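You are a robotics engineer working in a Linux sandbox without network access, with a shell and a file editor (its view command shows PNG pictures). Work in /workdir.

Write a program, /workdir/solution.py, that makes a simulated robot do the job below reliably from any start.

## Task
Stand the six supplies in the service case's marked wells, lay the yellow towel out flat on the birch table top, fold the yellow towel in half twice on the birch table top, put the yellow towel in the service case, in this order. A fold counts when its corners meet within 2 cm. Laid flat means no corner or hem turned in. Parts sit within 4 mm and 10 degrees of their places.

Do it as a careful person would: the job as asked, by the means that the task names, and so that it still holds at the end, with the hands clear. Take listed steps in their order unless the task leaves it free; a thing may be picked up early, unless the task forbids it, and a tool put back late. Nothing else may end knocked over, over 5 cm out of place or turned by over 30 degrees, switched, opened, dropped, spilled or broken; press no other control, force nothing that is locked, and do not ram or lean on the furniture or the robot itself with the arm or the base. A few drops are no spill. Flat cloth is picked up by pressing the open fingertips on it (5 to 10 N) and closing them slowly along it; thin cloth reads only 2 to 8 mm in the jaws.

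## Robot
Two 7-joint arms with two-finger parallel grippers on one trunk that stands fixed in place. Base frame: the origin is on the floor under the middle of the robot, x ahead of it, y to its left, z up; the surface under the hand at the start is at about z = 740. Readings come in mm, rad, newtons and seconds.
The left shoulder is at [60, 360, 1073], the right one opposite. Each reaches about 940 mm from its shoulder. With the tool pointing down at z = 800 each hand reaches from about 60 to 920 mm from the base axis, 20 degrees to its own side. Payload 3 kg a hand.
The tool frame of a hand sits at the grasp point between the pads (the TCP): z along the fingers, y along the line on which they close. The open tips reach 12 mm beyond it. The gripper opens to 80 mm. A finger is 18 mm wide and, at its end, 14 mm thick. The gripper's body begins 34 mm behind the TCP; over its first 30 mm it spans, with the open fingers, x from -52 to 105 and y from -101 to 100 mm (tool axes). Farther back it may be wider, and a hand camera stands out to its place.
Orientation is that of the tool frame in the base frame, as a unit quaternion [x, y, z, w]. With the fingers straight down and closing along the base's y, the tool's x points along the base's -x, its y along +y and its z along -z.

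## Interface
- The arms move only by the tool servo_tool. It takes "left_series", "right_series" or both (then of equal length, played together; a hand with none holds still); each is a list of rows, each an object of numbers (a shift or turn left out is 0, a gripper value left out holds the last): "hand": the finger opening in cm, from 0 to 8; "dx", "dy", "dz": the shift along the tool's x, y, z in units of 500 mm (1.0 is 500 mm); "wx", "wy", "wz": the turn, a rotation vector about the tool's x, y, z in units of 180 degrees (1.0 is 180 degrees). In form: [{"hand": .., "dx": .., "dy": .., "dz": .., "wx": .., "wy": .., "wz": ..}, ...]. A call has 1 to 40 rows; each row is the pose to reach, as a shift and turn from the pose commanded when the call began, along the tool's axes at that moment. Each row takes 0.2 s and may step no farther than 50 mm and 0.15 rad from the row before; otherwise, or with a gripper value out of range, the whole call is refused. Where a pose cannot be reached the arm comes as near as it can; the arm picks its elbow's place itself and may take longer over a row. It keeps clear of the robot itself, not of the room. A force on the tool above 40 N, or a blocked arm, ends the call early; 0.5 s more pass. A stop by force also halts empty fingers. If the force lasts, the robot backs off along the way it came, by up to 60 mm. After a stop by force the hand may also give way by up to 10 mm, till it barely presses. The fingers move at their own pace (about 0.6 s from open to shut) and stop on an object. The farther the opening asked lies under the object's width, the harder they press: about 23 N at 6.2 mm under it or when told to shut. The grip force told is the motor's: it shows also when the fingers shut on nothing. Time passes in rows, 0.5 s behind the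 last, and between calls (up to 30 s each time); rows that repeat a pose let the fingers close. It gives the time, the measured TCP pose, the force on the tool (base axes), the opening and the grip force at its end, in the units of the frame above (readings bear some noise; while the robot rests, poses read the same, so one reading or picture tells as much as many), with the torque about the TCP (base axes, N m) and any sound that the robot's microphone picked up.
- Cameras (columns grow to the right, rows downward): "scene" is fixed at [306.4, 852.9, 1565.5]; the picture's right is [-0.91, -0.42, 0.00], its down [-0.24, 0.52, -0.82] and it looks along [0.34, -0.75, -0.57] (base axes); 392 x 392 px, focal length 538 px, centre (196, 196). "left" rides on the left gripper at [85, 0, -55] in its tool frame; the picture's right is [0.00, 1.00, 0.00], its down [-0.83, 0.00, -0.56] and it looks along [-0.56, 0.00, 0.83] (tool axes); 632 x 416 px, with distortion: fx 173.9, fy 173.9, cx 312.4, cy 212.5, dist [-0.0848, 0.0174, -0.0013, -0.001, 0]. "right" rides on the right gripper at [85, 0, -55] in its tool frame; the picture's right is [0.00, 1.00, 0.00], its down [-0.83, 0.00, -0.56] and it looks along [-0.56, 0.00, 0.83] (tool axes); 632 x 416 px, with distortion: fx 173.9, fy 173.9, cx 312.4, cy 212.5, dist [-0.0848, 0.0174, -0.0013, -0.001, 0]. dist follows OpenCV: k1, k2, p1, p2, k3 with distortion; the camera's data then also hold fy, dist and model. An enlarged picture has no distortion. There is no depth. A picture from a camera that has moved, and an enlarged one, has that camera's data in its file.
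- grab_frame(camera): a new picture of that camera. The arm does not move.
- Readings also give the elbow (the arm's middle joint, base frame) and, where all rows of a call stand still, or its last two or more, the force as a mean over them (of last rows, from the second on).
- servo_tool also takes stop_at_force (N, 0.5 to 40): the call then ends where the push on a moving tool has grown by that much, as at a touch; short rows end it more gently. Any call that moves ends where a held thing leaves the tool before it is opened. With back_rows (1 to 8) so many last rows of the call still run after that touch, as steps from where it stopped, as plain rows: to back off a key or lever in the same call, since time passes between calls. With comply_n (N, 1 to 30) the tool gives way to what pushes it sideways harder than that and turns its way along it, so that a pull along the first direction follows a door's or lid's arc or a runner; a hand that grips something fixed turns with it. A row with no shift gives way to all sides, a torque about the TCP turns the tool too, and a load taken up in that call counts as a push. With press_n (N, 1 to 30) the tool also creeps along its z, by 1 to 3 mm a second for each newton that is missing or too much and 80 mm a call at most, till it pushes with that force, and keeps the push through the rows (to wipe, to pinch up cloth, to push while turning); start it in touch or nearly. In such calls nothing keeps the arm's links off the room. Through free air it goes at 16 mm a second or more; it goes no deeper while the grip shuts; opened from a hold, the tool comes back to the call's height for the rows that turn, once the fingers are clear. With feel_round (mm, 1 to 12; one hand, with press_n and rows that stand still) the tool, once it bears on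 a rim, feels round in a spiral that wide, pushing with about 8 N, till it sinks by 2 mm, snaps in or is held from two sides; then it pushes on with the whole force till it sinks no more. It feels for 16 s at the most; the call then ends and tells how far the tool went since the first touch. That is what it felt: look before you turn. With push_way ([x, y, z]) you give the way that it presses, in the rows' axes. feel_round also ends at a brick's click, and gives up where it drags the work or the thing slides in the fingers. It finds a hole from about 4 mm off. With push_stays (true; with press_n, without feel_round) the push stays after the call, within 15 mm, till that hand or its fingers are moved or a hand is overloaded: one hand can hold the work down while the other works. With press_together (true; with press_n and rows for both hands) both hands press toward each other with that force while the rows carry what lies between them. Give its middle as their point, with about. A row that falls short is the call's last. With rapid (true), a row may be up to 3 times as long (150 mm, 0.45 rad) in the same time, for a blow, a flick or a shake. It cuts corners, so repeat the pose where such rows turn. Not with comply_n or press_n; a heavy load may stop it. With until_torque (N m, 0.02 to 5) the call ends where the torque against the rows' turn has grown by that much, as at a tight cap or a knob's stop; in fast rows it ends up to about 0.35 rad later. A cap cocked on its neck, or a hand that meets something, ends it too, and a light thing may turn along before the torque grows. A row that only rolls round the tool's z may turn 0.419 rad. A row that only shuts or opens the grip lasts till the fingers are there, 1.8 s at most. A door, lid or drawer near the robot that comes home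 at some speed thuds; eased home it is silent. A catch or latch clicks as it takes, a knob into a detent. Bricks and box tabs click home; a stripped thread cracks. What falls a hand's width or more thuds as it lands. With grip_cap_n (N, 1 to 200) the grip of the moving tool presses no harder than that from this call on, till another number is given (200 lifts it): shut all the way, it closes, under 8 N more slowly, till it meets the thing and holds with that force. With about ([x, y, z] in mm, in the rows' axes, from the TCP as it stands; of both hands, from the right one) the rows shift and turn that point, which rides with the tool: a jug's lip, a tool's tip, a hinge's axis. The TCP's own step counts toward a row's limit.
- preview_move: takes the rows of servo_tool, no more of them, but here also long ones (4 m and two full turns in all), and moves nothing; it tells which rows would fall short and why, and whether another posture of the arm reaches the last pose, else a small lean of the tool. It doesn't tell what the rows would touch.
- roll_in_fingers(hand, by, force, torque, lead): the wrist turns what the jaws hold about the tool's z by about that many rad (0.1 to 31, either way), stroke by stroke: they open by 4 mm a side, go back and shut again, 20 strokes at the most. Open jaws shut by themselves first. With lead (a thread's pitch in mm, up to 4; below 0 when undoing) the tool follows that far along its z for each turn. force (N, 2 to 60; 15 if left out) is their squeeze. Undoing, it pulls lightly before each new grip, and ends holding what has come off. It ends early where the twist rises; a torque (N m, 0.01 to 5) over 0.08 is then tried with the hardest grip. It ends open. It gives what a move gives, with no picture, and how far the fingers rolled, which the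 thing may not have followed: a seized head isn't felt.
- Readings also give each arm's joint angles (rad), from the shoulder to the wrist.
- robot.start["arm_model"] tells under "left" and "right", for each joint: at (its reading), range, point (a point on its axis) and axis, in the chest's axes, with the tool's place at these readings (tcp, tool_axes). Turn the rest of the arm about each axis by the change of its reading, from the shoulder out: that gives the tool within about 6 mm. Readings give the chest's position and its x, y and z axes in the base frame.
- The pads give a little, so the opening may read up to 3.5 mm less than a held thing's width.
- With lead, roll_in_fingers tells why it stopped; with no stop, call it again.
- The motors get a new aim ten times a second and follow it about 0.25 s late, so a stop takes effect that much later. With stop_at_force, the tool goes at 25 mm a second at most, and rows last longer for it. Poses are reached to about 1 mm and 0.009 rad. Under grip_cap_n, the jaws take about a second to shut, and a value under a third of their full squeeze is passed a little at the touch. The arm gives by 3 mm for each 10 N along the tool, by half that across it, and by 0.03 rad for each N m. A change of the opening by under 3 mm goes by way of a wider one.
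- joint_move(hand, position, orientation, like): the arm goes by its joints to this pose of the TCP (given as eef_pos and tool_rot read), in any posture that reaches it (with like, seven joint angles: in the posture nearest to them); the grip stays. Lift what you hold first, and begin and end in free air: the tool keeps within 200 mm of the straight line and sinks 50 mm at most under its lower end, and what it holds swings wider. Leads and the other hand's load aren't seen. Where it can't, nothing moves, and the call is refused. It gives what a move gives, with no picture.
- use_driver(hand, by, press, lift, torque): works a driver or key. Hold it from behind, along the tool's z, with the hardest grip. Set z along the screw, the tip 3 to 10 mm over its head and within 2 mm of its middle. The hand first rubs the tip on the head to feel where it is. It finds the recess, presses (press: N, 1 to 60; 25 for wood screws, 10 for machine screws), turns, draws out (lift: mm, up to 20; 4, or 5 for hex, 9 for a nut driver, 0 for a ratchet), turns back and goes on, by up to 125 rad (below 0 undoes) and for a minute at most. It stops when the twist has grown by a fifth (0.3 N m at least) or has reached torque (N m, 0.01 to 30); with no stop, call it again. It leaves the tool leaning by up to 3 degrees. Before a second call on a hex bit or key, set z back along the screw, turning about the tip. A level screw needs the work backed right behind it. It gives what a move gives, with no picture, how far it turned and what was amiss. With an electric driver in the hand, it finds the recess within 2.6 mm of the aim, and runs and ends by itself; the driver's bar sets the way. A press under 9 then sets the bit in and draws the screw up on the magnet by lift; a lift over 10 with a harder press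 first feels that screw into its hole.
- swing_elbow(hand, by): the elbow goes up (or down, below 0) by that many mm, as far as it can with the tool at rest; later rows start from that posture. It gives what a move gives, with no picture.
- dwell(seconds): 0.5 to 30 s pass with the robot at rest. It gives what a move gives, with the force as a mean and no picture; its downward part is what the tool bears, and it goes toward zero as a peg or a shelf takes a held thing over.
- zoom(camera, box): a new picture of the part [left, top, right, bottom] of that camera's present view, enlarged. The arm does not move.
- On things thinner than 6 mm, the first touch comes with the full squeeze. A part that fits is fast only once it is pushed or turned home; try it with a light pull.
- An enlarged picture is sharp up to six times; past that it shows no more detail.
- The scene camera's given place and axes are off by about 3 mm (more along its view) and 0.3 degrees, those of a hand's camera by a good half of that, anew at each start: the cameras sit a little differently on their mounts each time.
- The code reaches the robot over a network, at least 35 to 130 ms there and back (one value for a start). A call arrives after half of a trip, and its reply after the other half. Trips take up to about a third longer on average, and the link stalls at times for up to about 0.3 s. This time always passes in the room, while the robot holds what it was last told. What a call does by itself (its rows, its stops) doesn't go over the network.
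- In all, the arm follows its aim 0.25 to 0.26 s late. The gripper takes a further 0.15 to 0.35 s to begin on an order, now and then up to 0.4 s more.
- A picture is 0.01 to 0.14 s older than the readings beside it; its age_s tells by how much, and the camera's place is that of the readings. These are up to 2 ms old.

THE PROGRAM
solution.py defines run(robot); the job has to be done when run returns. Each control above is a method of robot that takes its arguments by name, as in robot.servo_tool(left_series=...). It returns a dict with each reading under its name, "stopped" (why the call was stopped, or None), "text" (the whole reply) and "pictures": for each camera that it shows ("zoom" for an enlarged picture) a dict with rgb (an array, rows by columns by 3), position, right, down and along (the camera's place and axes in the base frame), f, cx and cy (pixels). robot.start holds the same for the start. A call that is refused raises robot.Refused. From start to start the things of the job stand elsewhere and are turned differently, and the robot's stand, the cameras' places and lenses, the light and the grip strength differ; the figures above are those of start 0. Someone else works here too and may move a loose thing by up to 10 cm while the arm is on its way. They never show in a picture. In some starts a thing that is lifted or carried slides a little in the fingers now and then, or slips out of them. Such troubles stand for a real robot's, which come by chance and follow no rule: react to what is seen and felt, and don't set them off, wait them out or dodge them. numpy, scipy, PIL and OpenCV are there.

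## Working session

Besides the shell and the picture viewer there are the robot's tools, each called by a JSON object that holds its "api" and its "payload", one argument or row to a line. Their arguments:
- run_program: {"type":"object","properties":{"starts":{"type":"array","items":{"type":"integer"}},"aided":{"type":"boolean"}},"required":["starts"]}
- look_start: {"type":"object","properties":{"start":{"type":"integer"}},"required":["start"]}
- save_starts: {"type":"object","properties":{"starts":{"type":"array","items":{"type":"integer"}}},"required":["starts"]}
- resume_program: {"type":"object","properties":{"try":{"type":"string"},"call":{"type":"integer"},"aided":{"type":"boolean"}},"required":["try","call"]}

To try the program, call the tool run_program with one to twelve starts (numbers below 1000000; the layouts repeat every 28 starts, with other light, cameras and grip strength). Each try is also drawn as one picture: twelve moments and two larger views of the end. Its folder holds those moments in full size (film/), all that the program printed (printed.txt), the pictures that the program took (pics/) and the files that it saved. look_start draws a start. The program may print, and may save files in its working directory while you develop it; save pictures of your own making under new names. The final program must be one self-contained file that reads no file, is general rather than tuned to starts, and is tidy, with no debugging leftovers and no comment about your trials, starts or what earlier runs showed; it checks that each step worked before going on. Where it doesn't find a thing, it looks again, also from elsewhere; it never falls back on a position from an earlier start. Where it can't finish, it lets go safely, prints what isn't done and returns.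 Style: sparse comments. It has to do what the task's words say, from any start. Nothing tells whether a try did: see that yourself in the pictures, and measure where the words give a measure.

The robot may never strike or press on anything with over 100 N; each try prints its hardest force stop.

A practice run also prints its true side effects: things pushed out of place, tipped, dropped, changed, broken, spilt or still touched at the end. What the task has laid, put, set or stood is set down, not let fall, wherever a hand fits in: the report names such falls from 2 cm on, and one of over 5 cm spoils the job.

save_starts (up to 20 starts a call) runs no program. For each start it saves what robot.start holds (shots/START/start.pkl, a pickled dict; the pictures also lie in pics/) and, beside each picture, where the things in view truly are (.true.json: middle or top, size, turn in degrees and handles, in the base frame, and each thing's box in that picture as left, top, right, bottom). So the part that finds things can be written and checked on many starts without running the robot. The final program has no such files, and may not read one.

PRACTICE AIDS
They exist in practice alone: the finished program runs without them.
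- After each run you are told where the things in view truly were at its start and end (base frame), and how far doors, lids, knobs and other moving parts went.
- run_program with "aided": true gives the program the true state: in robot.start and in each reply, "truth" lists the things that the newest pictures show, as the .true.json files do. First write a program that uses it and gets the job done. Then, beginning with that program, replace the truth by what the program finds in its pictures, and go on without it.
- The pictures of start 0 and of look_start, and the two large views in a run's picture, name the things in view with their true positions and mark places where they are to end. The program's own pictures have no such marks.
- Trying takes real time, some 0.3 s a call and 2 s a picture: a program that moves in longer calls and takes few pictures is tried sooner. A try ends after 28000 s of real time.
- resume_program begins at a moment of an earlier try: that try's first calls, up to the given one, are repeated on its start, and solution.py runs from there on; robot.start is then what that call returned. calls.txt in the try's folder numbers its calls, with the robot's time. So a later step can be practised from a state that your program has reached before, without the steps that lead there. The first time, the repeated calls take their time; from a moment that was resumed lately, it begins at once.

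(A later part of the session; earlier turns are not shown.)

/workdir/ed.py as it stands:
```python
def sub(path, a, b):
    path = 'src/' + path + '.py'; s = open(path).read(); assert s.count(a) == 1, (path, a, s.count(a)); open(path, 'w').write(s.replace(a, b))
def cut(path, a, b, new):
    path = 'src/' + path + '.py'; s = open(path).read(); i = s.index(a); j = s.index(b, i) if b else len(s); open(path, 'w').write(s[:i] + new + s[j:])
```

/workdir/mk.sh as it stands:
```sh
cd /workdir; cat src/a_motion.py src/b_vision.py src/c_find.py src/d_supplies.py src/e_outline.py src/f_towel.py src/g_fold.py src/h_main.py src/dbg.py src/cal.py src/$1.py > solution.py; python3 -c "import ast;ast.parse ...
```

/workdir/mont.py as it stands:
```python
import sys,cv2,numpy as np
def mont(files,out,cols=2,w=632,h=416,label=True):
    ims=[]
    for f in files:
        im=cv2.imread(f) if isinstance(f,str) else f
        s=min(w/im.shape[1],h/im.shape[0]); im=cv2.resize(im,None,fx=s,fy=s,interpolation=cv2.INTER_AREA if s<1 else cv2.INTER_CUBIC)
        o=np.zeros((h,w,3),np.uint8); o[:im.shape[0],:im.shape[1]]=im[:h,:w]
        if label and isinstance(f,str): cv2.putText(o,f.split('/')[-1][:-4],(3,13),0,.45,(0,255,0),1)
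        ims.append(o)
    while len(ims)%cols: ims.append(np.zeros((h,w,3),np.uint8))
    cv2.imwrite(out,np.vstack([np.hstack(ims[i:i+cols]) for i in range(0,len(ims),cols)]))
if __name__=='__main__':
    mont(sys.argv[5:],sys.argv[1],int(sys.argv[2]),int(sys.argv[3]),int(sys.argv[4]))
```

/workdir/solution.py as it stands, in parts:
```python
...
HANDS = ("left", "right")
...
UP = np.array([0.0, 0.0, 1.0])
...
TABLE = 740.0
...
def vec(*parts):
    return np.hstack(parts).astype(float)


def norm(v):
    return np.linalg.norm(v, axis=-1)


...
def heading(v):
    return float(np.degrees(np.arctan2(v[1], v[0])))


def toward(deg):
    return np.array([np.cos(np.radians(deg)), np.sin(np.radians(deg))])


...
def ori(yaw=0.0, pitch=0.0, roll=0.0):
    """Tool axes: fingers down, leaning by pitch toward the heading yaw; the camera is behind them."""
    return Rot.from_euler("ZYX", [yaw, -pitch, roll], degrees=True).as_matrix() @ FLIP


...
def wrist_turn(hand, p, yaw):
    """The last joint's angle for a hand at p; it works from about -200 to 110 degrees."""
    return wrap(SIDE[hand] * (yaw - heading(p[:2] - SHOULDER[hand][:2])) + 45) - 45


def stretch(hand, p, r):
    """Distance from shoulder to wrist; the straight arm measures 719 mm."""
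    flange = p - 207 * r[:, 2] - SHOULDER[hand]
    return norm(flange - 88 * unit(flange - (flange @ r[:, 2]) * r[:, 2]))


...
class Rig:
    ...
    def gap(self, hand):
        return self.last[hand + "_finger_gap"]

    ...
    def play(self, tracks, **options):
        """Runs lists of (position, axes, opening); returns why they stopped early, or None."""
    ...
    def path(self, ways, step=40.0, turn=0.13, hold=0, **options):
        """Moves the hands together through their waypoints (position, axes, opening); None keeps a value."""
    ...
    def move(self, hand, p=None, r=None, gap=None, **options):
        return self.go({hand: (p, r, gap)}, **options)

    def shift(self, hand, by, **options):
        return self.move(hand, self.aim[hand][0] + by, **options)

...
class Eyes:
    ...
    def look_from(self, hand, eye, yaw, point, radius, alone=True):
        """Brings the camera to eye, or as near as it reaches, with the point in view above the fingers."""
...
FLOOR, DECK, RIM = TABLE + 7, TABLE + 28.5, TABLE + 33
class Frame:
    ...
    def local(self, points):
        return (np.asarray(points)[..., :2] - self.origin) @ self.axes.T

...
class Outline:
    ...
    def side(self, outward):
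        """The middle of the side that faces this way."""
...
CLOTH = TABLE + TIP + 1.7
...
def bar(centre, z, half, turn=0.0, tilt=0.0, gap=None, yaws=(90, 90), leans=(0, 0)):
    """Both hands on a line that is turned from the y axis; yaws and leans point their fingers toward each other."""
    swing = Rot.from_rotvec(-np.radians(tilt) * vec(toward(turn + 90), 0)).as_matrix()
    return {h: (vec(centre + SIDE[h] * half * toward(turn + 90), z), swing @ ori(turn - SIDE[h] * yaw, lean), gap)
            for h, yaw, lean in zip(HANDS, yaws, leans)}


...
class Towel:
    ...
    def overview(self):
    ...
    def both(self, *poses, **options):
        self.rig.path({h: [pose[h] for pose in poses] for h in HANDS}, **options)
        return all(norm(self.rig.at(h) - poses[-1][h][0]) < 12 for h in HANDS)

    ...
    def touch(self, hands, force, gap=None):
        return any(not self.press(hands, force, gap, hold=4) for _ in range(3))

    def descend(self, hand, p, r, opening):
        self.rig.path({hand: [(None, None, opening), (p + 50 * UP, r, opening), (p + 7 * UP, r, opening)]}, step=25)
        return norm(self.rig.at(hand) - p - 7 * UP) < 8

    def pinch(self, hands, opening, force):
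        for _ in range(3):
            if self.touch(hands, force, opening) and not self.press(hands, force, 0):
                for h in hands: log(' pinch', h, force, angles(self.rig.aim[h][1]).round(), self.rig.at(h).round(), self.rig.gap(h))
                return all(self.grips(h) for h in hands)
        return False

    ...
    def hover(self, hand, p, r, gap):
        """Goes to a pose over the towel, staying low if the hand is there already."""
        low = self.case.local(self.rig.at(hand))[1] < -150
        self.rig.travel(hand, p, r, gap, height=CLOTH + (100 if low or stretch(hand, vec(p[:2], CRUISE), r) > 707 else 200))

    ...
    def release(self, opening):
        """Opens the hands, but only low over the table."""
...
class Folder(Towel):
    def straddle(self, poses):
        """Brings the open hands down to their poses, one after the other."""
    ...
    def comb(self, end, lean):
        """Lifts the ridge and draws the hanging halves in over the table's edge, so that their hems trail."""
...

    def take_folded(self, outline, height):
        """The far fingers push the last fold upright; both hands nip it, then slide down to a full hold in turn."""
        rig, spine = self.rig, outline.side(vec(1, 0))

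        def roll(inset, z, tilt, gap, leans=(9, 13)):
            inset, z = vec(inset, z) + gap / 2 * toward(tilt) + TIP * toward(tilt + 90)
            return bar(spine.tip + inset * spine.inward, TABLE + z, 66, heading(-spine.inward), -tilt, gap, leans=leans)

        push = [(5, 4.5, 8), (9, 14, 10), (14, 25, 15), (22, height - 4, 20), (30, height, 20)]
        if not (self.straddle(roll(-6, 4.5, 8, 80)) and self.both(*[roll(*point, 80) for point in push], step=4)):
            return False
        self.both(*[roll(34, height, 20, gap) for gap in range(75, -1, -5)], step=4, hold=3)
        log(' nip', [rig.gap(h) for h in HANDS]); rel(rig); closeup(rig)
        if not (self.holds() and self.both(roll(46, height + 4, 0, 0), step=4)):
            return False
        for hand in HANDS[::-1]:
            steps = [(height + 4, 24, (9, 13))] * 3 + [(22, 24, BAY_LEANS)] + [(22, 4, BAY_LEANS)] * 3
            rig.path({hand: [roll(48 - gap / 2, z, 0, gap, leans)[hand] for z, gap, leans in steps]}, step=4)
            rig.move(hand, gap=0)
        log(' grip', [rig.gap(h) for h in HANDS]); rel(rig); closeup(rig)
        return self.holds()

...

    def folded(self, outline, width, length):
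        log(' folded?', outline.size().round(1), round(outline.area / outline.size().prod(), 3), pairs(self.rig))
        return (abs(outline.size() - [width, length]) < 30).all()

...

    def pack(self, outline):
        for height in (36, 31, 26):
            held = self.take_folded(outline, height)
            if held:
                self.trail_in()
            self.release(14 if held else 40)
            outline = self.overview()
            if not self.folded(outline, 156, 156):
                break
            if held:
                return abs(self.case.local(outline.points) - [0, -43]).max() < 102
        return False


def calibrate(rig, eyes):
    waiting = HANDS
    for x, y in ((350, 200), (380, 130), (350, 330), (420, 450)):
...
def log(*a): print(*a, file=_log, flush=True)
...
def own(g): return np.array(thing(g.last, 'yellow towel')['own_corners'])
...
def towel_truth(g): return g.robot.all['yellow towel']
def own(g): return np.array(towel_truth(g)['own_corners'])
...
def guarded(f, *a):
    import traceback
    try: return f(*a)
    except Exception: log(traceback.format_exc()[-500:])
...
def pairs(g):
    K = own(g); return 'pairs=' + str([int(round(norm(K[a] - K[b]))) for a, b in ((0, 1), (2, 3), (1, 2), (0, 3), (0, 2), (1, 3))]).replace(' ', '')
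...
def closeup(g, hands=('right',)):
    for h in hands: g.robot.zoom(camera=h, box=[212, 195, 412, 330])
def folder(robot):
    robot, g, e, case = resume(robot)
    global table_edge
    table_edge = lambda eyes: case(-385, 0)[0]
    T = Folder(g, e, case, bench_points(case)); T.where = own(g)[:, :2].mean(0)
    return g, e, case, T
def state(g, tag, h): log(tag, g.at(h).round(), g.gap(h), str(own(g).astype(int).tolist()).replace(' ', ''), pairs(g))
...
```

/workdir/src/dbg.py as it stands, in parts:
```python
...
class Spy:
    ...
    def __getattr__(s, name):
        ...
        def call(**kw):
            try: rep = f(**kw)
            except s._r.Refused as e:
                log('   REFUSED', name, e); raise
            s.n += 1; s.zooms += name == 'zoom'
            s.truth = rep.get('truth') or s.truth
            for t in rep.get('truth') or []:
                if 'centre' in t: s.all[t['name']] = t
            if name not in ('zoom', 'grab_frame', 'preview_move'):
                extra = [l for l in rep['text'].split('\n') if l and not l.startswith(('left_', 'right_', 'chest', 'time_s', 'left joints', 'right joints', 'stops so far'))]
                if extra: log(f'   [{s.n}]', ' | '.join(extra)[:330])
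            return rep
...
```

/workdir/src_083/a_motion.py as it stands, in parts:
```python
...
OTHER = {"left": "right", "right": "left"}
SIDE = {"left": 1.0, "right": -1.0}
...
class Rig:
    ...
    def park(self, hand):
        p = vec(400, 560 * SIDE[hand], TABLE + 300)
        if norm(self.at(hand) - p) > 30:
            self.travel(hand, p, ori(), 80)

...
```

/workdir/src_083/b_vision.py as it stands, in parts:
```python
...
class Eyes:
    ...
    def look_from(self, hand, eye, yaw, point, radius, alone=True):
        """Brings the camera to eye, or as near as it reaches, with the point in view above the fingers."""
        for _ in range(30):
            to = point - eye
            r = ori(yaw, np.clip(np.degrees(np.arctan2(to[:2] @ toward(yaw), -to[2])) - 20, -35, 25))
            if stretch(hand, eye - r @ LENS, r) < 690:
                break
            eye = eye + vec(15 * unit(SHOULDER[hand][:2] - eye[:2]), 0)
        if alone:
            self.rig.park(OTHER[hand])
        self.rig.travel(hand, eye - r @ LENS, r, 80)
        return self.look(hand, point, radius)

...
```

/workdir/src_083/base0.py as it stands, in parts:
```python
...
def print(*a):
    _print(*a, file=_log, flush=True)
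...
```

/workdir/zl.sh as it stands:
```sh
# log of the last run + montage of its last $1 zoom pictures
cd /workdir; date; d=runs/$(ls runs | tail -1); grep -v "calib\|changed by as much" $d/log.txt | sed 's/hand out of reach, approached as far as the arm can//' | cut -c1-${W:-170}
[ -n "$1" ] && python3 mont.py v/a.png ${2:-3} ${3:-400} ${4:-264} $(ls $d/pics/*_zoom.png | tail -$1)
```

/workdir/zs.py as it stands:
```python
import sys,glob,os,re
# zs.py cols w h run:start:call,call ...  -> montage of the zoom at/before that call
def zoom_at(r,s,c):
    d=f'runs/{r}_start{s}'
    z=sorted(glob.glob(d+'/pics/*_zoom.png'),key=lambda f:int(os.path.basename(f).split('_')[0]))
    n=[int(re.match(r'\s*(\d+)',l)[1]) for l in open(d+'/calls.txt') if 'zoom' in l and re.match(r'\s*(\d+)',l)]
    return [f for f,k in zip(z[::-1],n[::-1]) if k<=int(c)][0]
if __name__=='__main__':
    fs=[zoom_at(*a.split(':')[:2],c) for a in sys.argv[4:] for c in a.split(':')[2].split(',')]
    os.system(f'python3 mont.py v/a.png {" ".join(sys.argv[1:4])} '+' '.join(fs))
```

View /workdir/v/a.png

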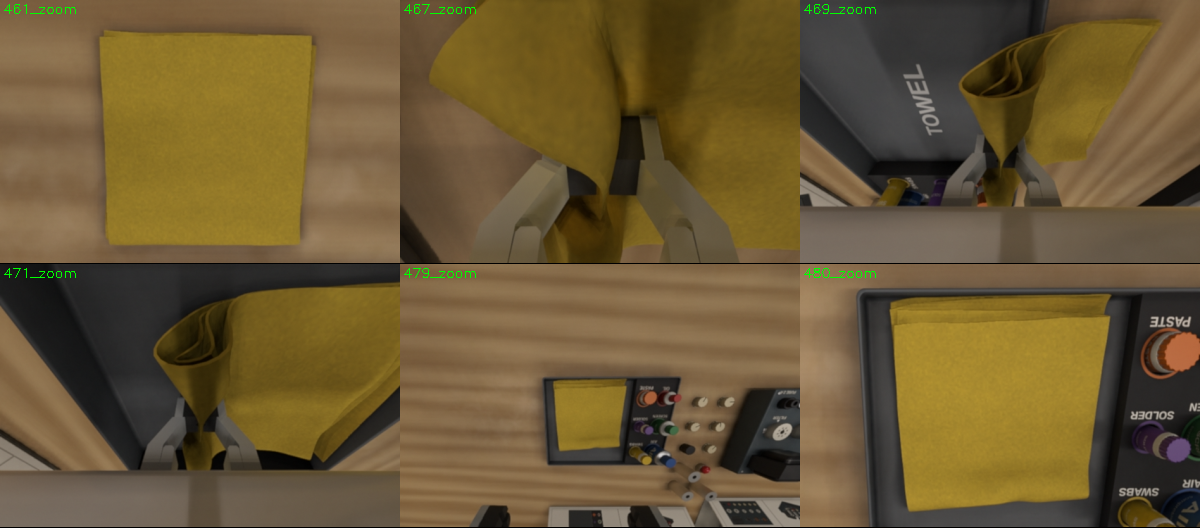

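```bash
cd /workdir; for s in 1 3 8 12 14; do echo "== $s"; grep -A4 "^ grip" runs/083_start$s/log.txt | grep -v "^view\|^--\|folded" | cut -c1-150 | sed 's/hand out of reach, approached as far as the arm can//; s/   rel//'; done | head -90
```

```text
== 1
 grip [2.7, 2.9]
 [[-135,158,-13],[-135,-158,-13],[138,-162,-13],[138,157,-13]] pairs=[316,319,273,273,421,417]
 hang [[-5,157,-148],[-6,-158,-147],[3,-162,-156],[-2,156,-155]] pairs=[315,318,13,8,319,314]
 land [[-141,156,-16],[-137,-158,-17],[-141,-162,-19],[-142,157,-19]] pairs=[314,319,6,3,318,315]
 grip [3.2, 4.4]
 [[-110,-73,-13],[110,-66,-14],[112,-73,-16],[-112,-74,-16]] pairs=[220,224,8,4,222,222]
 hang [[-28,-75,-117],[-15,-66,-125],[-17,-73,-127],[-22,-73,-123]] pairs=[18,6,8,9,15,10]
 land [[-110,-76,-14],[-101,-72,-21],[-107,-75,-19],[-111,-75,-18]] pairs=[12,4,7,4,6,11]
 grip [5.8, 4.9]
 [[-113,-80,-25],[-107,-76,-33],[-112,-78,-31],[-116,-79,-30]] pairs=[10,4,6,6,6,10]
 hang [[0,-68,-156],[16,-59,-153],[15,-67,-160],[7,-68,-162]] pairs=[19,8,11,9,16,16]
   [339] left : row 8 (row 8: the arm would meet the other arm; short by 14.0 mm and 0.0 rad)
 grip [2.6, 2.9]
 [[133,-160,-8],[-135,-154,-1],[-134,159,-4],[136,153,-3]] pairs=[268,270,313,313,416,409]
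 hang [[11,-157,-148],[-12,-153,-147],[-16,159,-148],[7,152,-150]] pairs=[23,24,312,309,316,306]
 land [[-138,-159,-19],[-138,-152,-3],[-138,156,-4],[-141,155,-19]] pairs=[17,15,308,314,315,307]
 grip [3.6, 3.6]
 [[138,-63,-16],[115,-69,-5],[-108,-76,-3],[-139,-59,-16]] pairs=[26,38,223,277,247,255]
   [665] left : row 1 (row 1: the arm would meet the other arm; short by 10.0 mm and 0.0 rad) | rig
   [667] right : row 1 (row 1: the arm would meet the other arm; short by 12.0 mm and 0.0 rad)
== 3
 grip [2.9, 2.3]
 [[141,-156,-13],[-134,-150,3],[-136,160,-13],[139,163,-13]] pairs=[276,275,310,319,420,416]
 hang [[-6,-154,-157],[-17,-148,-145],[-8,161,-148],[12,161,-152]] pairs=[17,20,309,315,315,310]
 land [[-142,-157,-19],[-136,-150,-2],[-141,160,-17],[-142,162,-19]] pairs=[20,3,309,319,317,312]
 grip [3.3, 2.7]
 [[159,-67,-17],[136,-66,0],[-142,-53,-15],[-156,-45,-17]] pairs=[29,16,279,316,301,293]
 hang [[11,5,-205],[13,-66,-147],[-16,-58,-150],[9,64,-202]] pairs=[92,135,30,59,88,141]
 land [[-186,13,-12],[-142,-63,-19],[-141,-56,-17],[-171,105,-19]] pairs=[88,164,7,94,83,171]
== 8
 grip [2.9, 2.5]
 [[139,-160,-13],[-134,-155,-1],[-138,159,-11],[141,157,-11]] pairs=[273,279,314,317,422,416]
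 hang [[-4,-160,-154],[-23,-154,-146],[-21,158,-150],[1,155,-155]] pairs=[21,23,312,315,319,310]
 land [[-141,-160,-18],[-138,-154,-4],[-141,158,-11],[-141,156,-18]] pairs=[16,7,311,316,318,309]
 grip [3.8, 4.2]
 [[108,-86,-16],[105,-80,-2],[-108,-87,-10],[-107,-87,-16]] pairs=[16,6,213,215,216,213]
   [382] right : row 4 (row 4: the arm would meet the other arm; short by 20.0 mm and 0.0 rad)
 grip [2.3, 2.6]
 [[-135,-159,-13],[-134,148,1],[139,158,-12],[139,-160,-13]] pairs=[307,318,273,274,419,412]
 hang [[-1,-157,-147],[-22,149,-146],[10,154,-153],[4,-159,-153]] pairs=[307,313,33,8,311,309]
 land [[-140,-160,-19],[-138,148,-5],[-141,157,-21],[-139,-161,-21]] pairs=[308,318,19,2,317,309]
 grip [3.2, 6.4]
 [[126,-57,-15],[-120,-58,-1],[-128,-63,-17],[127,-57,-17]] pairs=[247,255,19,2,254,248]
 hang [[-30,-89,-133],[-41,-66,-125],[-25,-72,-141],[-34,-90,-135]] pairs=[27,21,23,5,19,27]
 land [[-111,-97,-20],[-118,-66,0],[-126,-71,-17],[-117,-98,-18]] pairs=[38,28,19,6,30,37]
 grip [5.2, 6.0]
 [[-96,-90,-32],[-101,-58,-12],[-109,-63,-29],[-102,-91,-30]] pairs=[39,28,19,6,30,38]
 hang [[8,-84,-152],[-14,-51,-153],[5,-55,-162],[4,-86,-160]] pairs=[40,31,21,9,31,40]
 land [[142,-91,-22],[138,-57,-24],[147,-58,-23],[145,-90,-24]] pairs=[34,32,9,4,33,34]
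== 12
 grip [3.0, 2.7]
 [[-136,159,-9],[-136,-155,-13],[140,-158,-10],[137,160,-13]] pairs=[314,318,276,273,420,417]
 hang [[-19,158,-149],[-1,-151,-146],[0,-158,-154],[2,158,-153]] pairs=[310,316,11,21,317,309]
 land [[-140,159,-15],[-140,-155,-18],[-140,-159,-20],[-139,159,-20]] pairs=[314,318,4,5,318,314]
 grip [3.1, 4.0]
 [[-112,-70,-10],[109,-68,-14],[112,-69,-16],[-112,-70,-16]] pairs=[221,224,4,6,224,221]
 hang [[-33,-72,-115],[-10,-65,-118],[-11,-70,-124],[-18,-70,-121]] pairs=[23,8,8,16,24,9]
 land [[-111,-72,-10],[-101,-69,-19],[-107,-68,-18],[-111,-70,-15]] pairs=[14,5,6,5,10,11]
   [386] left : row 2 (row 2: the arm would meet the other arm; short by 12.0 mm and 0.0 rad)
 grip [5.7, 4.6]
 [[-113,-75,-23],[-105,-71,-31],[-111,-70,-30],[-114,-71,-28]] pairs=[12,4,6,6,9,10]
 hang [[-20,-75,-135],[14,-65,-145],[12,-70,-152],[10,-71,-154]] pairs=[37,3,9,36,37,12]
 land [[101,-93,-15],[138,-64,-22],[144,-66,-24],[143,-67,-25]] pairs=[47,2,7,50,51,7]
== 14
 grip [2.6, 2.6]
 [[-139,156,-13],[-133,-156,-13],[140,-159,-13],[135,156,-13]] pairs=[312,316,273,274,421,412]
 hang [[-14,156,-151],[-6,-147,-140],[-5,-159,-153],[-3,153,-155]] pairs=[303,312,18,12,315,300]
 land [[-142,156,-17],[-137,-155,-17],[-141,-160,-19],[-142,155,-19]] pairs=[311,315,7,2,316,310]
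 grip [4.0, 4.3]
 [[-126,-64,-13],[124,-55,-15],[141,-49,-15],[-126,-64,-15]] pairs=[250,267,18,2,267,250]
 hang [[-24,-67,-133],[-15,-50,-132],[-15,-47,-155],[-18,-63,-136]] pairs=[19,25,23,8,31,14]
 land [[-122,-69,-13],[-108,-64,-16],[-129,-56,-17],[-120,-68,-15]] pairs=[15,15,22,3,15,13]
 grip [2.3, 0.0]
 [[-116,-74,-29],[-102,-70,-32],[-124,-62,-33],[-116,-73,-31]] pairs=[15,13,23,2,14,14]
 nip [0.0, 0.1]
```

```bash
cd /workdir && sed -n '105,124p' runs/057_start4/calls.txt | tr '\n' ';'; cat > p_.py <<'EOF'
from ed import *
cut('g_fold', '    def take_folded(', '    def folded(', '''    def line_up(self, hand, outline):
        """Slides the folded towel under the open fingertips till it lies square in front of its bay."""
        rig, p = self.rig, vec(outline.middle, CLOTH + 7)
        r = ori(heading(-outline.side(vec(1, 0)).inward))
        self.hover(hand, p + 50 * UP, r, 80)
        if self.descend(hand, p, r, 80) and self.touch([hand], 5):
            self.where = self.case(-210, -43)
            rig.move(hand, vec(self.where, rig.aim[hand][0][2]), ori(self.case.yaw), step=8, press_n=5)
        rig.shift(hand, 40 * UP, step=15)

    def take_folded(self, hand, outline, depth):
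        """One fingertip pins the stack while the other pushes the last fold up against it."""
        rig, spine = self.rig, outline.side(vec(1, 0))
        r = ori(heading(-spine.inward) + 90, 0, 1.5)
        sweep = [(vec(spine.tip + (depth - gap / 2) * spine.inward, CLOTH + 7), r, gap) for gap in np.linspace(depth + 12, 0, 18)]
        self.hover(hand, sweep[0][0] + 50 * UP, r, depth + 12)
        if not (self.descend(hand, *sweep[0]) and self.touch([hand], 7)):
            return False
        sunk = (rig.aim[hand][0] - sweep[0][0])[2]
        rig.play({hand: [(p + sunk * UP, r, gap) for p, r, gap in sweep + sweep[-1:] * 3]})
        state(rig, ' taken', hand)
        return 2.5 < rig.gap(hand) < 20

    def draw_in(self, hand):
        """Draws the folded towel over the case's near wall and lets the fold down in the bay."""
        def pose(x, z, gap=None):
            return vec(self.case(x, -43), FLOOR + z), ori(self.case.yaw + 90), gap

        self.where = self.case(0, -43)
        if not self.rig.path({hand: [pose(-150, 55), pose(-75, 55), pose(-20, 45), pose(43, 22)]}, step=8):
            state(self.rig, ' in', hand)
            self.rig.play({hand: [pose(43 + gap / 2 - 4, 22, gap) for gap in (8, 12, 16, 20, 24, 28, 32, 32, 32)]})

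''')
cut('g_fold', '    def pack(', None, '''    def pack(self, outline):
        hand = "right"
        for depth in (52, 52, 56, 60, 64):
            if norm(outline.middle - self.case(-210, -43)) > 14:
                self.line_up(hand, outline)
            elif self.take_folded(hand, outline, depth):
                self.draw_in(hand)
            self.release(32)
            outline = self.overview()
            if not self.folded(outline, 156, 156):
                break
            if abs(self.case.local(outline.points) - [0, -43]).max() < 102:
                return True
        return False

''')
EOF
python3 p_.py; cat > src/e22.py <<'EOF'
def ends(g, tag):
    K = own(g); log(tag, str(K.astype(int).tolist()).replace(' ', ''), 'top', towel_truth(g)['top_z'], pairs(g))
def run(robot):
    g, e, case, T = folder(robot)
    def go():
        T.release(60); T.where = vec(400, 0); o = T.overview()
        spine, hems = o.side(vec(1, 0)).tip, o.side(vec(-1, 0)).tip
        line, width, middle = heading(spine - hems), norm(spine - hems), (spine + hems) / 2
        p, r = vec(spine - 9 * toward(line), CLOTH + 2.5), ori(line)
        T.hover('right', p + 50 * UP, r, 48); T.descend('right', p, r, 48); T.pinch(['right'], 48, 7); ends(g, 'seed')
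        T.touch(['right'], 5, 44); g.shift('right', 50 * UP); ends(g, 'open')
        T.straddle(bar(middle - 10 * toward(line), CLOTH + 8, 100, line, gap=80, leans=(5, 5))); T.touch(HANDS, 8); T.touch(HANDS, 8)
        log(g.last['left_moment'], g.last['right_moment'])
        for half in (88, 76):
            T.both(bar(middle - 10 * toward(line), np.mean([g.aim[h][0][2] for h in HANDS]), half, line, leans=(5, 5)), step=3, press_n=8); ends(g, f'push {half}'); closeup(g)
        g.go({h: (g.aim[h][0] + 60 * UP, None, None) for h in HANDS}); ends(g, 'free')
        e.look_from('right', vec(middle[0] - 170, middle[1], TABLE + 200), 0, vec(middle, TABLE), 120)
        T.straddle(bar(middle + 2 * toward(line), CLOTH + 10, width / 2 - 10, line - 90, gap=56, leans=(13, 13))); closeup(g)
        g.go({h: (None, None, 0) for h in HANDS}); closeup(g)
        T.comb(180, 13); T.release(24); T.folded(T.overview(), 156, 156)
    guarded(go)
EOF
sh mk.sh e22; python3 - <<'EOF'
from solution import *
for cx,cy in ((621,-60),(621,40),(671,90),(621,140),(621,240)):
  for x in (-210,-180,43,55):
    p=vec(cx+x,cy-43,769); print(cx,cy,x,[(h,round(stretch(h,p,ori(90))),round(wrist_turn(h,p,90))) for h in HANDS]) if x in(-180,55) else 0
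EOF
```

```text
105 226.9 s servo_tool;106 228.3 s servo_tool;107 230.1 s servo_tool;108 235.7 s servo_tool;109 238.5 s servo_tool;110 245.1 s servo_tool;111 251.8 s servo_tool;112 255.2 s servo_tool;113 259.6 s servo_tool;114 264.1 s servo_tool;115 264.2 s zoom;116 264.3 s zoom;117 266.4 s servo_tool;118 267.8 s servo_tool;119 274.0 s servo_tool;120 277.8 s joint_move;121 279.2 s servo_tool;122 282.0 s servo_tool;123 283.8 s servo_tool;124 287.5 s servo_tool;621 -60 -180 [('left', 521, -219), ('right', 384, -56)]
621 -60 55 [('left', 689, 127), ('right', 588, -67)]
621 40 -180 [('left', 449, 134), ('right', 445, -47)]
621 40 55 [('left', 634, 121), ('right', 631, -60)]
671 90 -180 [('left', 455, 126), ('right', 514, -47)]
671 90 55 [('left', 655, 115), ('right', 699, -59)]
621 140 -180 [('left', 387, 125), ('right', 516, -40)]
621 140 55 [('left', 590, 113), ('right', 686, -53)]
621 240 -180 [('left', 341, 113), ('right', 595, -34)]
621 240 55 [('left', 558, 105), ('right', 749, -48)]
```

```bash
cd /workdir && cat > p_.py <<'EOF'
from ed import *
sub('g_fold', 'r = ori(heading(-spine.inward) + 90, 0, 1.5)', 'r = ori(heading(-spine.inward) - 90 * SIDE[hand], -4, -1.5 * SIDE[hand])')
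sub('g_fold', 'return vec(self.case(x, -43), FLOOR + z), ori(self.case.yaw + 90), gap', 'return vec(self.case(x, -44), FLOOR + z), ori(self.case.yaw - 90 * SIDE[hand], -9), gap')
sub('g_fold', '        hand = "right"\n', '        hand = "left" if self.case(0, -43)[1] > 20 else "right"\n        self.rig.park(OTHER[hand])\n')
sub('g_fold', '''        self.rig.park(OTHER[hand])
        for depth in (52, 52, 56, 60, 64):
''', '''        for depth in (52, 52, 56, 60, 64):
            self.rig.park(OTHER[hand])
''')
EOF
python3 p_.py; sh mk.sh e22
```

```text
(no output)
```

{"api": "resume_program", "payload": {
  "try": "057_start4",
  "call": 116,
  "aided": true
}}

```text
start 4: the program ran to its end; ended at 346 s after 51 calls; force stops 0; side effects: none; picture: runs/087_start4/film.png
truly, at the start (base frame, mm): air duster can middle [796.0, -143.0, 789.0], turned 12.0 degrees; screen cleaner bottle middle [811.0, 134.0, 781.0], turned -53.0 degrees; foam swab tube middle [826.0, 222.0, 782.0], turned -25.0 degrees; thermal paste jar middle [760.0, 75.0, 763.0], turned -78.0 degrees; fan oil bottle middle [777.0, 15.0, 773.0], turned 127.0 degrees; solder coil tube middle [784.0, -43.0, 776.0], turned 68.0 degrees; yellow towel middle [615.0, -237.0, 760.0], its own corners [[726.0, -203.0, 745.0], [685.0, -253.0, 741.0], [579.0, -325.0, 741.0], [537.0, -125.0, 759.0]], 25% lying open; birch table top top [661.0, 15.0, 740.0], turned 90.0 degrees; service case top [621.0, 47.0, 747.0], turned 90.0 degrees; service case middle [621.0, 90.0, 756.0], turned -90.0 degrees; tube shield middle [739.0, 305.0, 771.0], turned -90.0 degrees; fuse cap middle [683.0, 305.0, 753.0], turned -90.0 degrees; amplifier knob middle [627.0, 305.0, 749.0], turned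 -110.0 degrees; amplifier knob middle [571.0, 305.0, 749.0], turned -65.0 degrees; tube shield middle [795.0, 305.0, 771.0], turned -90.0 degrees; amplifier knob middle [627.0, 365.0, 749.0], turned -30.0 degrees
truly, at the end (base frame, mm): air duster can middle [796.0, -143.0, 789.0], turned 12.0 degrees; screen cleaner bottle middle [811.0, 134.0, 781.0], turned -53.0 degrees; foam swab tube middle [826.0, 222.0, 782.0], turned -25.0 degrees; thermal paste jar middle [760.0, 75.0, 763.0], turned -78.0 degrees; fan oil bottle middle [777.0, 15.0, 773.0], turned 127.0 degrees; solder coil tube middle [784.0, -43.0, 776.0], turned 68.0 degrees; yellow towel middle [373.0, 3.0, 743.0], its own corners [[302.0, 161.0, 741.0], [300.0, -147.0, 741.0], [303.0, -154.0, 751.0], [304.0, 154.0, 749.0]], 50% lying open; birch table top top [661.0, 15.0, 740.0], turned 90.0 degrees; service case top [621.0, 47.0, 747.0], turned 90.0 degrees; tube amplifier chassis middle [641.0, 565.0, 799.0], turned -90.0 degrees; service case middle [621.0, 90.0, 756.0], turned -90.0 degrees; amplifier knob middle [571.0, 365.0, 749.0], turned -130.0 degrees; amplifier knob middle [627.0, 365.0, 749.0], turned -30.0 degrees; preamp tube middle [649.0, 777.0, 782.0], turned -10.0 degrees; amplifier knob middle [571.0, 305.0, 749.0], turned -65.0 degrees; power tube middle [703.0, 777.0, 796.0], turned -125.0 degrees
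```

```bash
cd /workdir && W=200 sh zl.sh 8 4 360 240
```

```text
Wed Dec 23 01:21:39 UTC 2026
edge 236.0 246.0
view[7] t=267.1 area=0.499 own=[[301,162,741],[300,-152,741],[301,-160,749],[303,156,748]] open=0.5 top=751.0 
 pinch right 7 [ 0.  0. -0.] [442.   2. 754.] 3.6
seed [[314,159,741],[311,-150,741],[313,-157,750],[315,153,748]] top 759.0 pairs=[309,310,12,9,316,303]
open [[303,163,741],[302,-153,741],[303,-160,749],[304,156,749]] top 750.0 pairs=[316,316,11,11,323,309]
[0.0, 0.1, 0.01] [-0.04, 0.09, 0.0]
   [25] the left forearm leant on something, up to 45 N | hardest press of base, trunk or arm so far: 43 N | stopped in row 4 (left hand): the arm was blocked (forearm on the other arm); the commanded
push 88 [[301,160,741],[301,-146,741],[302,-153,751],[304,153,749]] top 752.0 pairs=[306,306,12,11,313,299]
   [27] the left forearm leant on something, up to 39 N | hardest press of base, trunk or arm so far: 43 N | stopped in row 3 (right hand): the arm was blocked (forearm on the other arm); the commande
push 76 [[302,160,741],[301,-146,741],[302,-153,751],[304,153,749]] top 752.0 pairs=[306,306,12,11,313,299]
   [29] the left forearm leant on something, up to 7 N | hardest press of base, trunk or arm so far: 43 N
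free [[302,161,741],[300,-147,741],[303,-154,751],[304,154,749]] top 752.0 pairs=[308,308,13,11,315,301]
   [30] hardest press of base, trunk or arm so far: 43 N
   [31] hardest press of base, trunk or arm so far: 43 N
   [32] hardest press of base, trunk or arm so far: 43 N
   [34] hardest press of base, trunk or arm so far: 43 N
   [35] hardest press of base, trunk or arm so far: 43 N
   [36] hardest press of base, trunk or arm so far: 43 N
   [37] hardest press of base, trunk or arm so far: 43 N
   [38] hardest press of base, trunk or arm so far: 43 N
   [39] hardest press of base, trunk or arm so far: 43 N
   [40] hardest press of base, trunk or arm so far: 43 N
   [41] hardest press of base, trunk or arm so far: 43 N
   [42] hardest press of base, trunk or arm so far: 43 N
   [44] hardest press of base, trunk or arm so far: 43 N
 grip [0.1, 0.0]
   rel [[-160,-73,-24],[148,-76,-24],[155,-73,-14],[-153,-71,-16]] pairs=[308,308,13,11,315,301]
   [46] hardest press of base, trunk or arm so far: 43 N
   [47] hardest press of base, trunk or arm so far: 43 N
   [48] hardest press of base, trunk or arm so far: 43 N
   [49] hardest press of base, trunk or arm so far: 43 N
view[51] t=345.5 area=0.493 own=[[302,161,741],[300,-147,741],[303,-154,751],[304,154,749]] open=0.5 top=752.0 
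 folded? [161.3 316.5] 0.946 pairs=[308,308,13,11,315,301]
```

View /workdir/v/a.png

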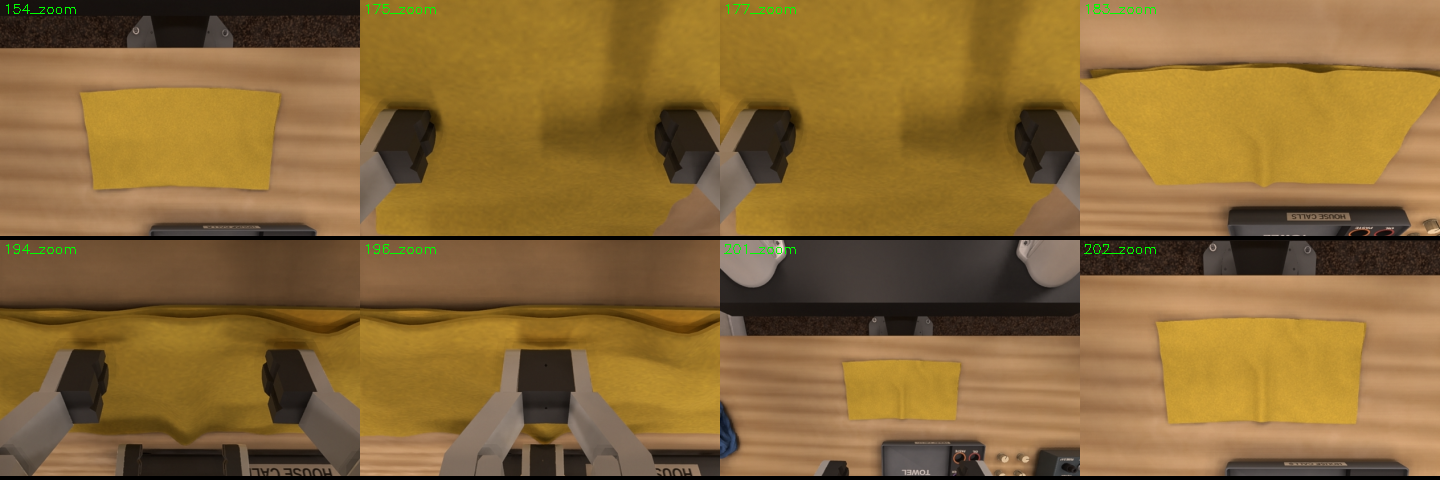

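```bash
cd /workdir; sed -i 's/leans=(5, 5)/leans=(15, 15)/g; s/CLOTH + 8, 100/CLOTH + 9, 100/' src/e22.py; python3 - <<'EOF'
from ed import *
sub('dbg',"'stops so far'))]","'stops so far', 'hardest press'))]")
EOF
sh mk.sh e22
```

```text
(no output)
```

{"api": "resume_program", "payload": {
  "try": "057_start4",
  "call": 116,
  "aided": true
}}

```text
start 4: the program ran to its end; ended at 365 s after 54 calls; force stops 0; side effects: none; picture: runs/088_start4/film.png
truly, at the start (base frame, mm): air duster can middle [796.0, -143.0, 789.0], turned 12.0 degrees; screen cleaner bottle middle [811.0, 134.0, 781.0], turned -53.0 degrees; foam swab tube middle [826.0, 222.0, 782.0], turned -25.0 degrees; thermal paste jar middle [760.0, 75.0, 763.0], turned -78.0 degrees; fan oil bottle middle [777.0, 15.0, 773.0], turned 127.0 degrees; solder coil tube middle [784.0, -43.0, 776.0], turned 68.0 degrees; yellow towel middle [615.0, -237.0, 760.0], its own corners [[726.0, -203.0, 745.0], [685.0, -253.0, 741.0], [579.0, -325.0, 741.0], [537.0, -125.0, 759.0]], 25% lying open; birch table top top [661.0, 15.0, 740.0], turned 90.0 degrees; service case top [621.0, 47.0, 747.0], turned 90.0 degrees; service case middle [621.0, 90.0, 756.0], turned -90.0 degrees; tube shield middle [739.0, 305.0, 771.0], turned -90.0 degrees; fuse cap middle [683.0, 305.0, 753.0], turned -90.0 degrees; amplifier knob middle [627.0, 305.0, 749.0], turned -110.0 degrees; amplifier knob middle [571.0, 305.0, 749.0], turned -65.0 degrees; tube shield middle [795.0, 305.0, 771.0], turned -90.0 degrees; amplifier knob middle [627.0, 365.0, 749.0], turned -30.0 degrees
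truly, at the end (base frame, mm): air duster can middle [796.0, -143.0, 789.0], turned 12.0 degrees; screen cleaner bottle middle [811.0, 134.0, 781.0], turned -53.0 degrees; foam swab tube middle [826.0, 222.0, 782.0], turned -25.0 degrees; thermal paste jar middle [760.0, 75.0, 763.0], turned -78.0 degrees; fan oil bottle middle [777.0, 15.0, 773.0], turned 127.0 degrees; solder coil tube middle [784.0, -43.0, 776.0], turned 68.0 degrees; yellow towel middle [342.0, -20.0, 744.0], its own corners [[273.0, -103.0, 746.0], [274.0, -97.0, 745.0], [285.0, -106.0, 741.0], [280.0, -102.0, 753.0]], 26% lying open; birch table top top [661.0, 15.0, 740.0], turned 90.0 degrees; service case top [621.0, 47.0, 747.0], turned 90.0 degrees; tube amplifier chassis middle [641.0, 565.0, 799.0], turned -90.0 degrees; service case middle [621.0, 90.0, 756.0], turned -90.0 degrees; amplifier knob middle [571.0, 365.0, 749.0], turned -130.0 degrees; amplifier knob middle [627.0, 365.0, 749.0], turned -30.0 degrees; preamp tube middle [649.0, 777.0, 782.0], turned -10.0 degrees; amplifier knob middle [571.0, 305.0, 749.0], turned -65.0 degrees; power tube middle [703.0, 777.0, 796.0], turned -125.0 degrees
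```

```bash
cd /workdir && W=200 sh zl.sh 8 4 360 240
```

```text
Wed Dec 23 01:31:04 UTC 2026
edge 236.0 246.0
view[7] t=267.1 area=0.499 own=[[301,162,741],[300,-152,741],[301,-160,749],[303,156,748]] open=0.5 top=751.0 
 pinch right 7 [ 0.  0. -0.] [442.   2. 754.] 3.6
seed [[314,160,741],[310,-150,741],[313,-157,750],[316,153,748]] top 759.0 pairs=[310,310,12,10,317,303]
open [[302,163,741],[302,-152,741],[303,-159,749],[304,156,749]] top 750.0 pairs=[315,315,11,11,322,308]
[0.0, 0.2, 0.0] [0.0, 0.22, 0.03]
push 88 [[300,154,741],[301,-142,741],[302,-149,748],[302,147,749]] top 756.0 pairs=[296,296,10,11,303,289]
push 76 [[300,140,741],[301,-128,741],[302,-135,748],[302,133,749]] top 765.0 pairs=[268,268,10,11,275,261]
free [[300,141,741],[302,-131,741],[305,-139,750],[302,134,748]] top 765.0 pairs=[272,273,12,10,280,265]
 grip [2.0, 3.9]
   rel [[-145,-81,-24],[136,-73,-24],[144,-70,-16],[-138,-80,-16]] pairs=[281,282,12,11,289,274]
   rel hang [[-9,-91,-165],[-7,-84,-162],[12,-93,-157],[-21,-95,-150]] pairs=[8,34,22,20,23,21]
   [48] stopped in row 28 (left hand): the held thing left the tool; the commanded pose is now the measured one
view[54] t=364.5 area=0.262 own=[[273,-103,746],[274,-97,745],[285,-106,741],[280,-102,753]] open=0.26 top=759.0 
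 folded? [161.5 163.2] 0.975 pairs=[6,14,15,10,13,11]
```

View /workdir/v/a.png

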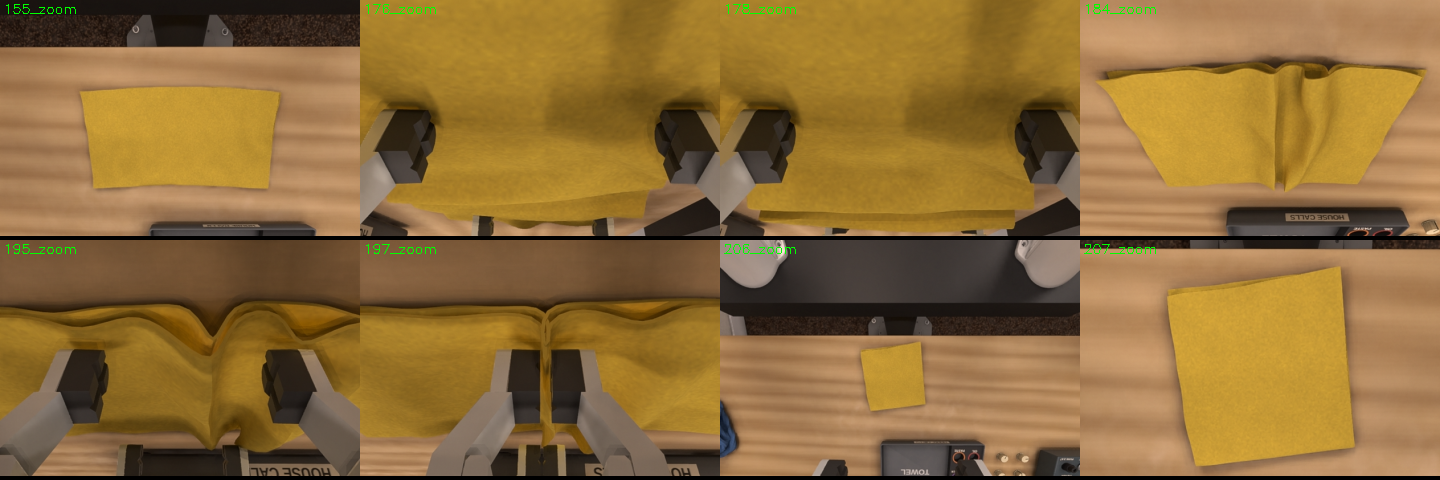

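```bash
cd /workdir; python3 zs.py 4 340 226 083:1:242,484,531,599 083:14:208,239,679 083:12:243 083:8:447,497 083:3:731 083:0:718; grep -n "taut" -A2 runs/083_start1/log.txt | grep -A2 "taut 290" | cut -c1-170
```

```text
223: taut 290 2.6 2.9 [None, None]
224-   rel [[14,-155,-17],[-15,-136,-259],[-12,157,-258],[15,149,-34]] pairs=[244,226,293,304,395,364]
225-view[531] t=1176.2 area=0.909 own=[[620,-558,742],[381,-592,757],[318,-293,756],[622,-245,751]] open=0.91 top=762.0 
--
248: taut 290 2.9 2.9 [None, None]
249-   rel [[15,-158,-15],[-7,-151,-263],[-11,152,-264],[17,150,-37]] pairs=[249,229,303,309,399,377]
250-view[599] t=1360.2 area=0.807 own=[[620,-556,745],[375,-551,752],[371,-243,752],[626,-251,752]] open=0.8 top=762.0 
```

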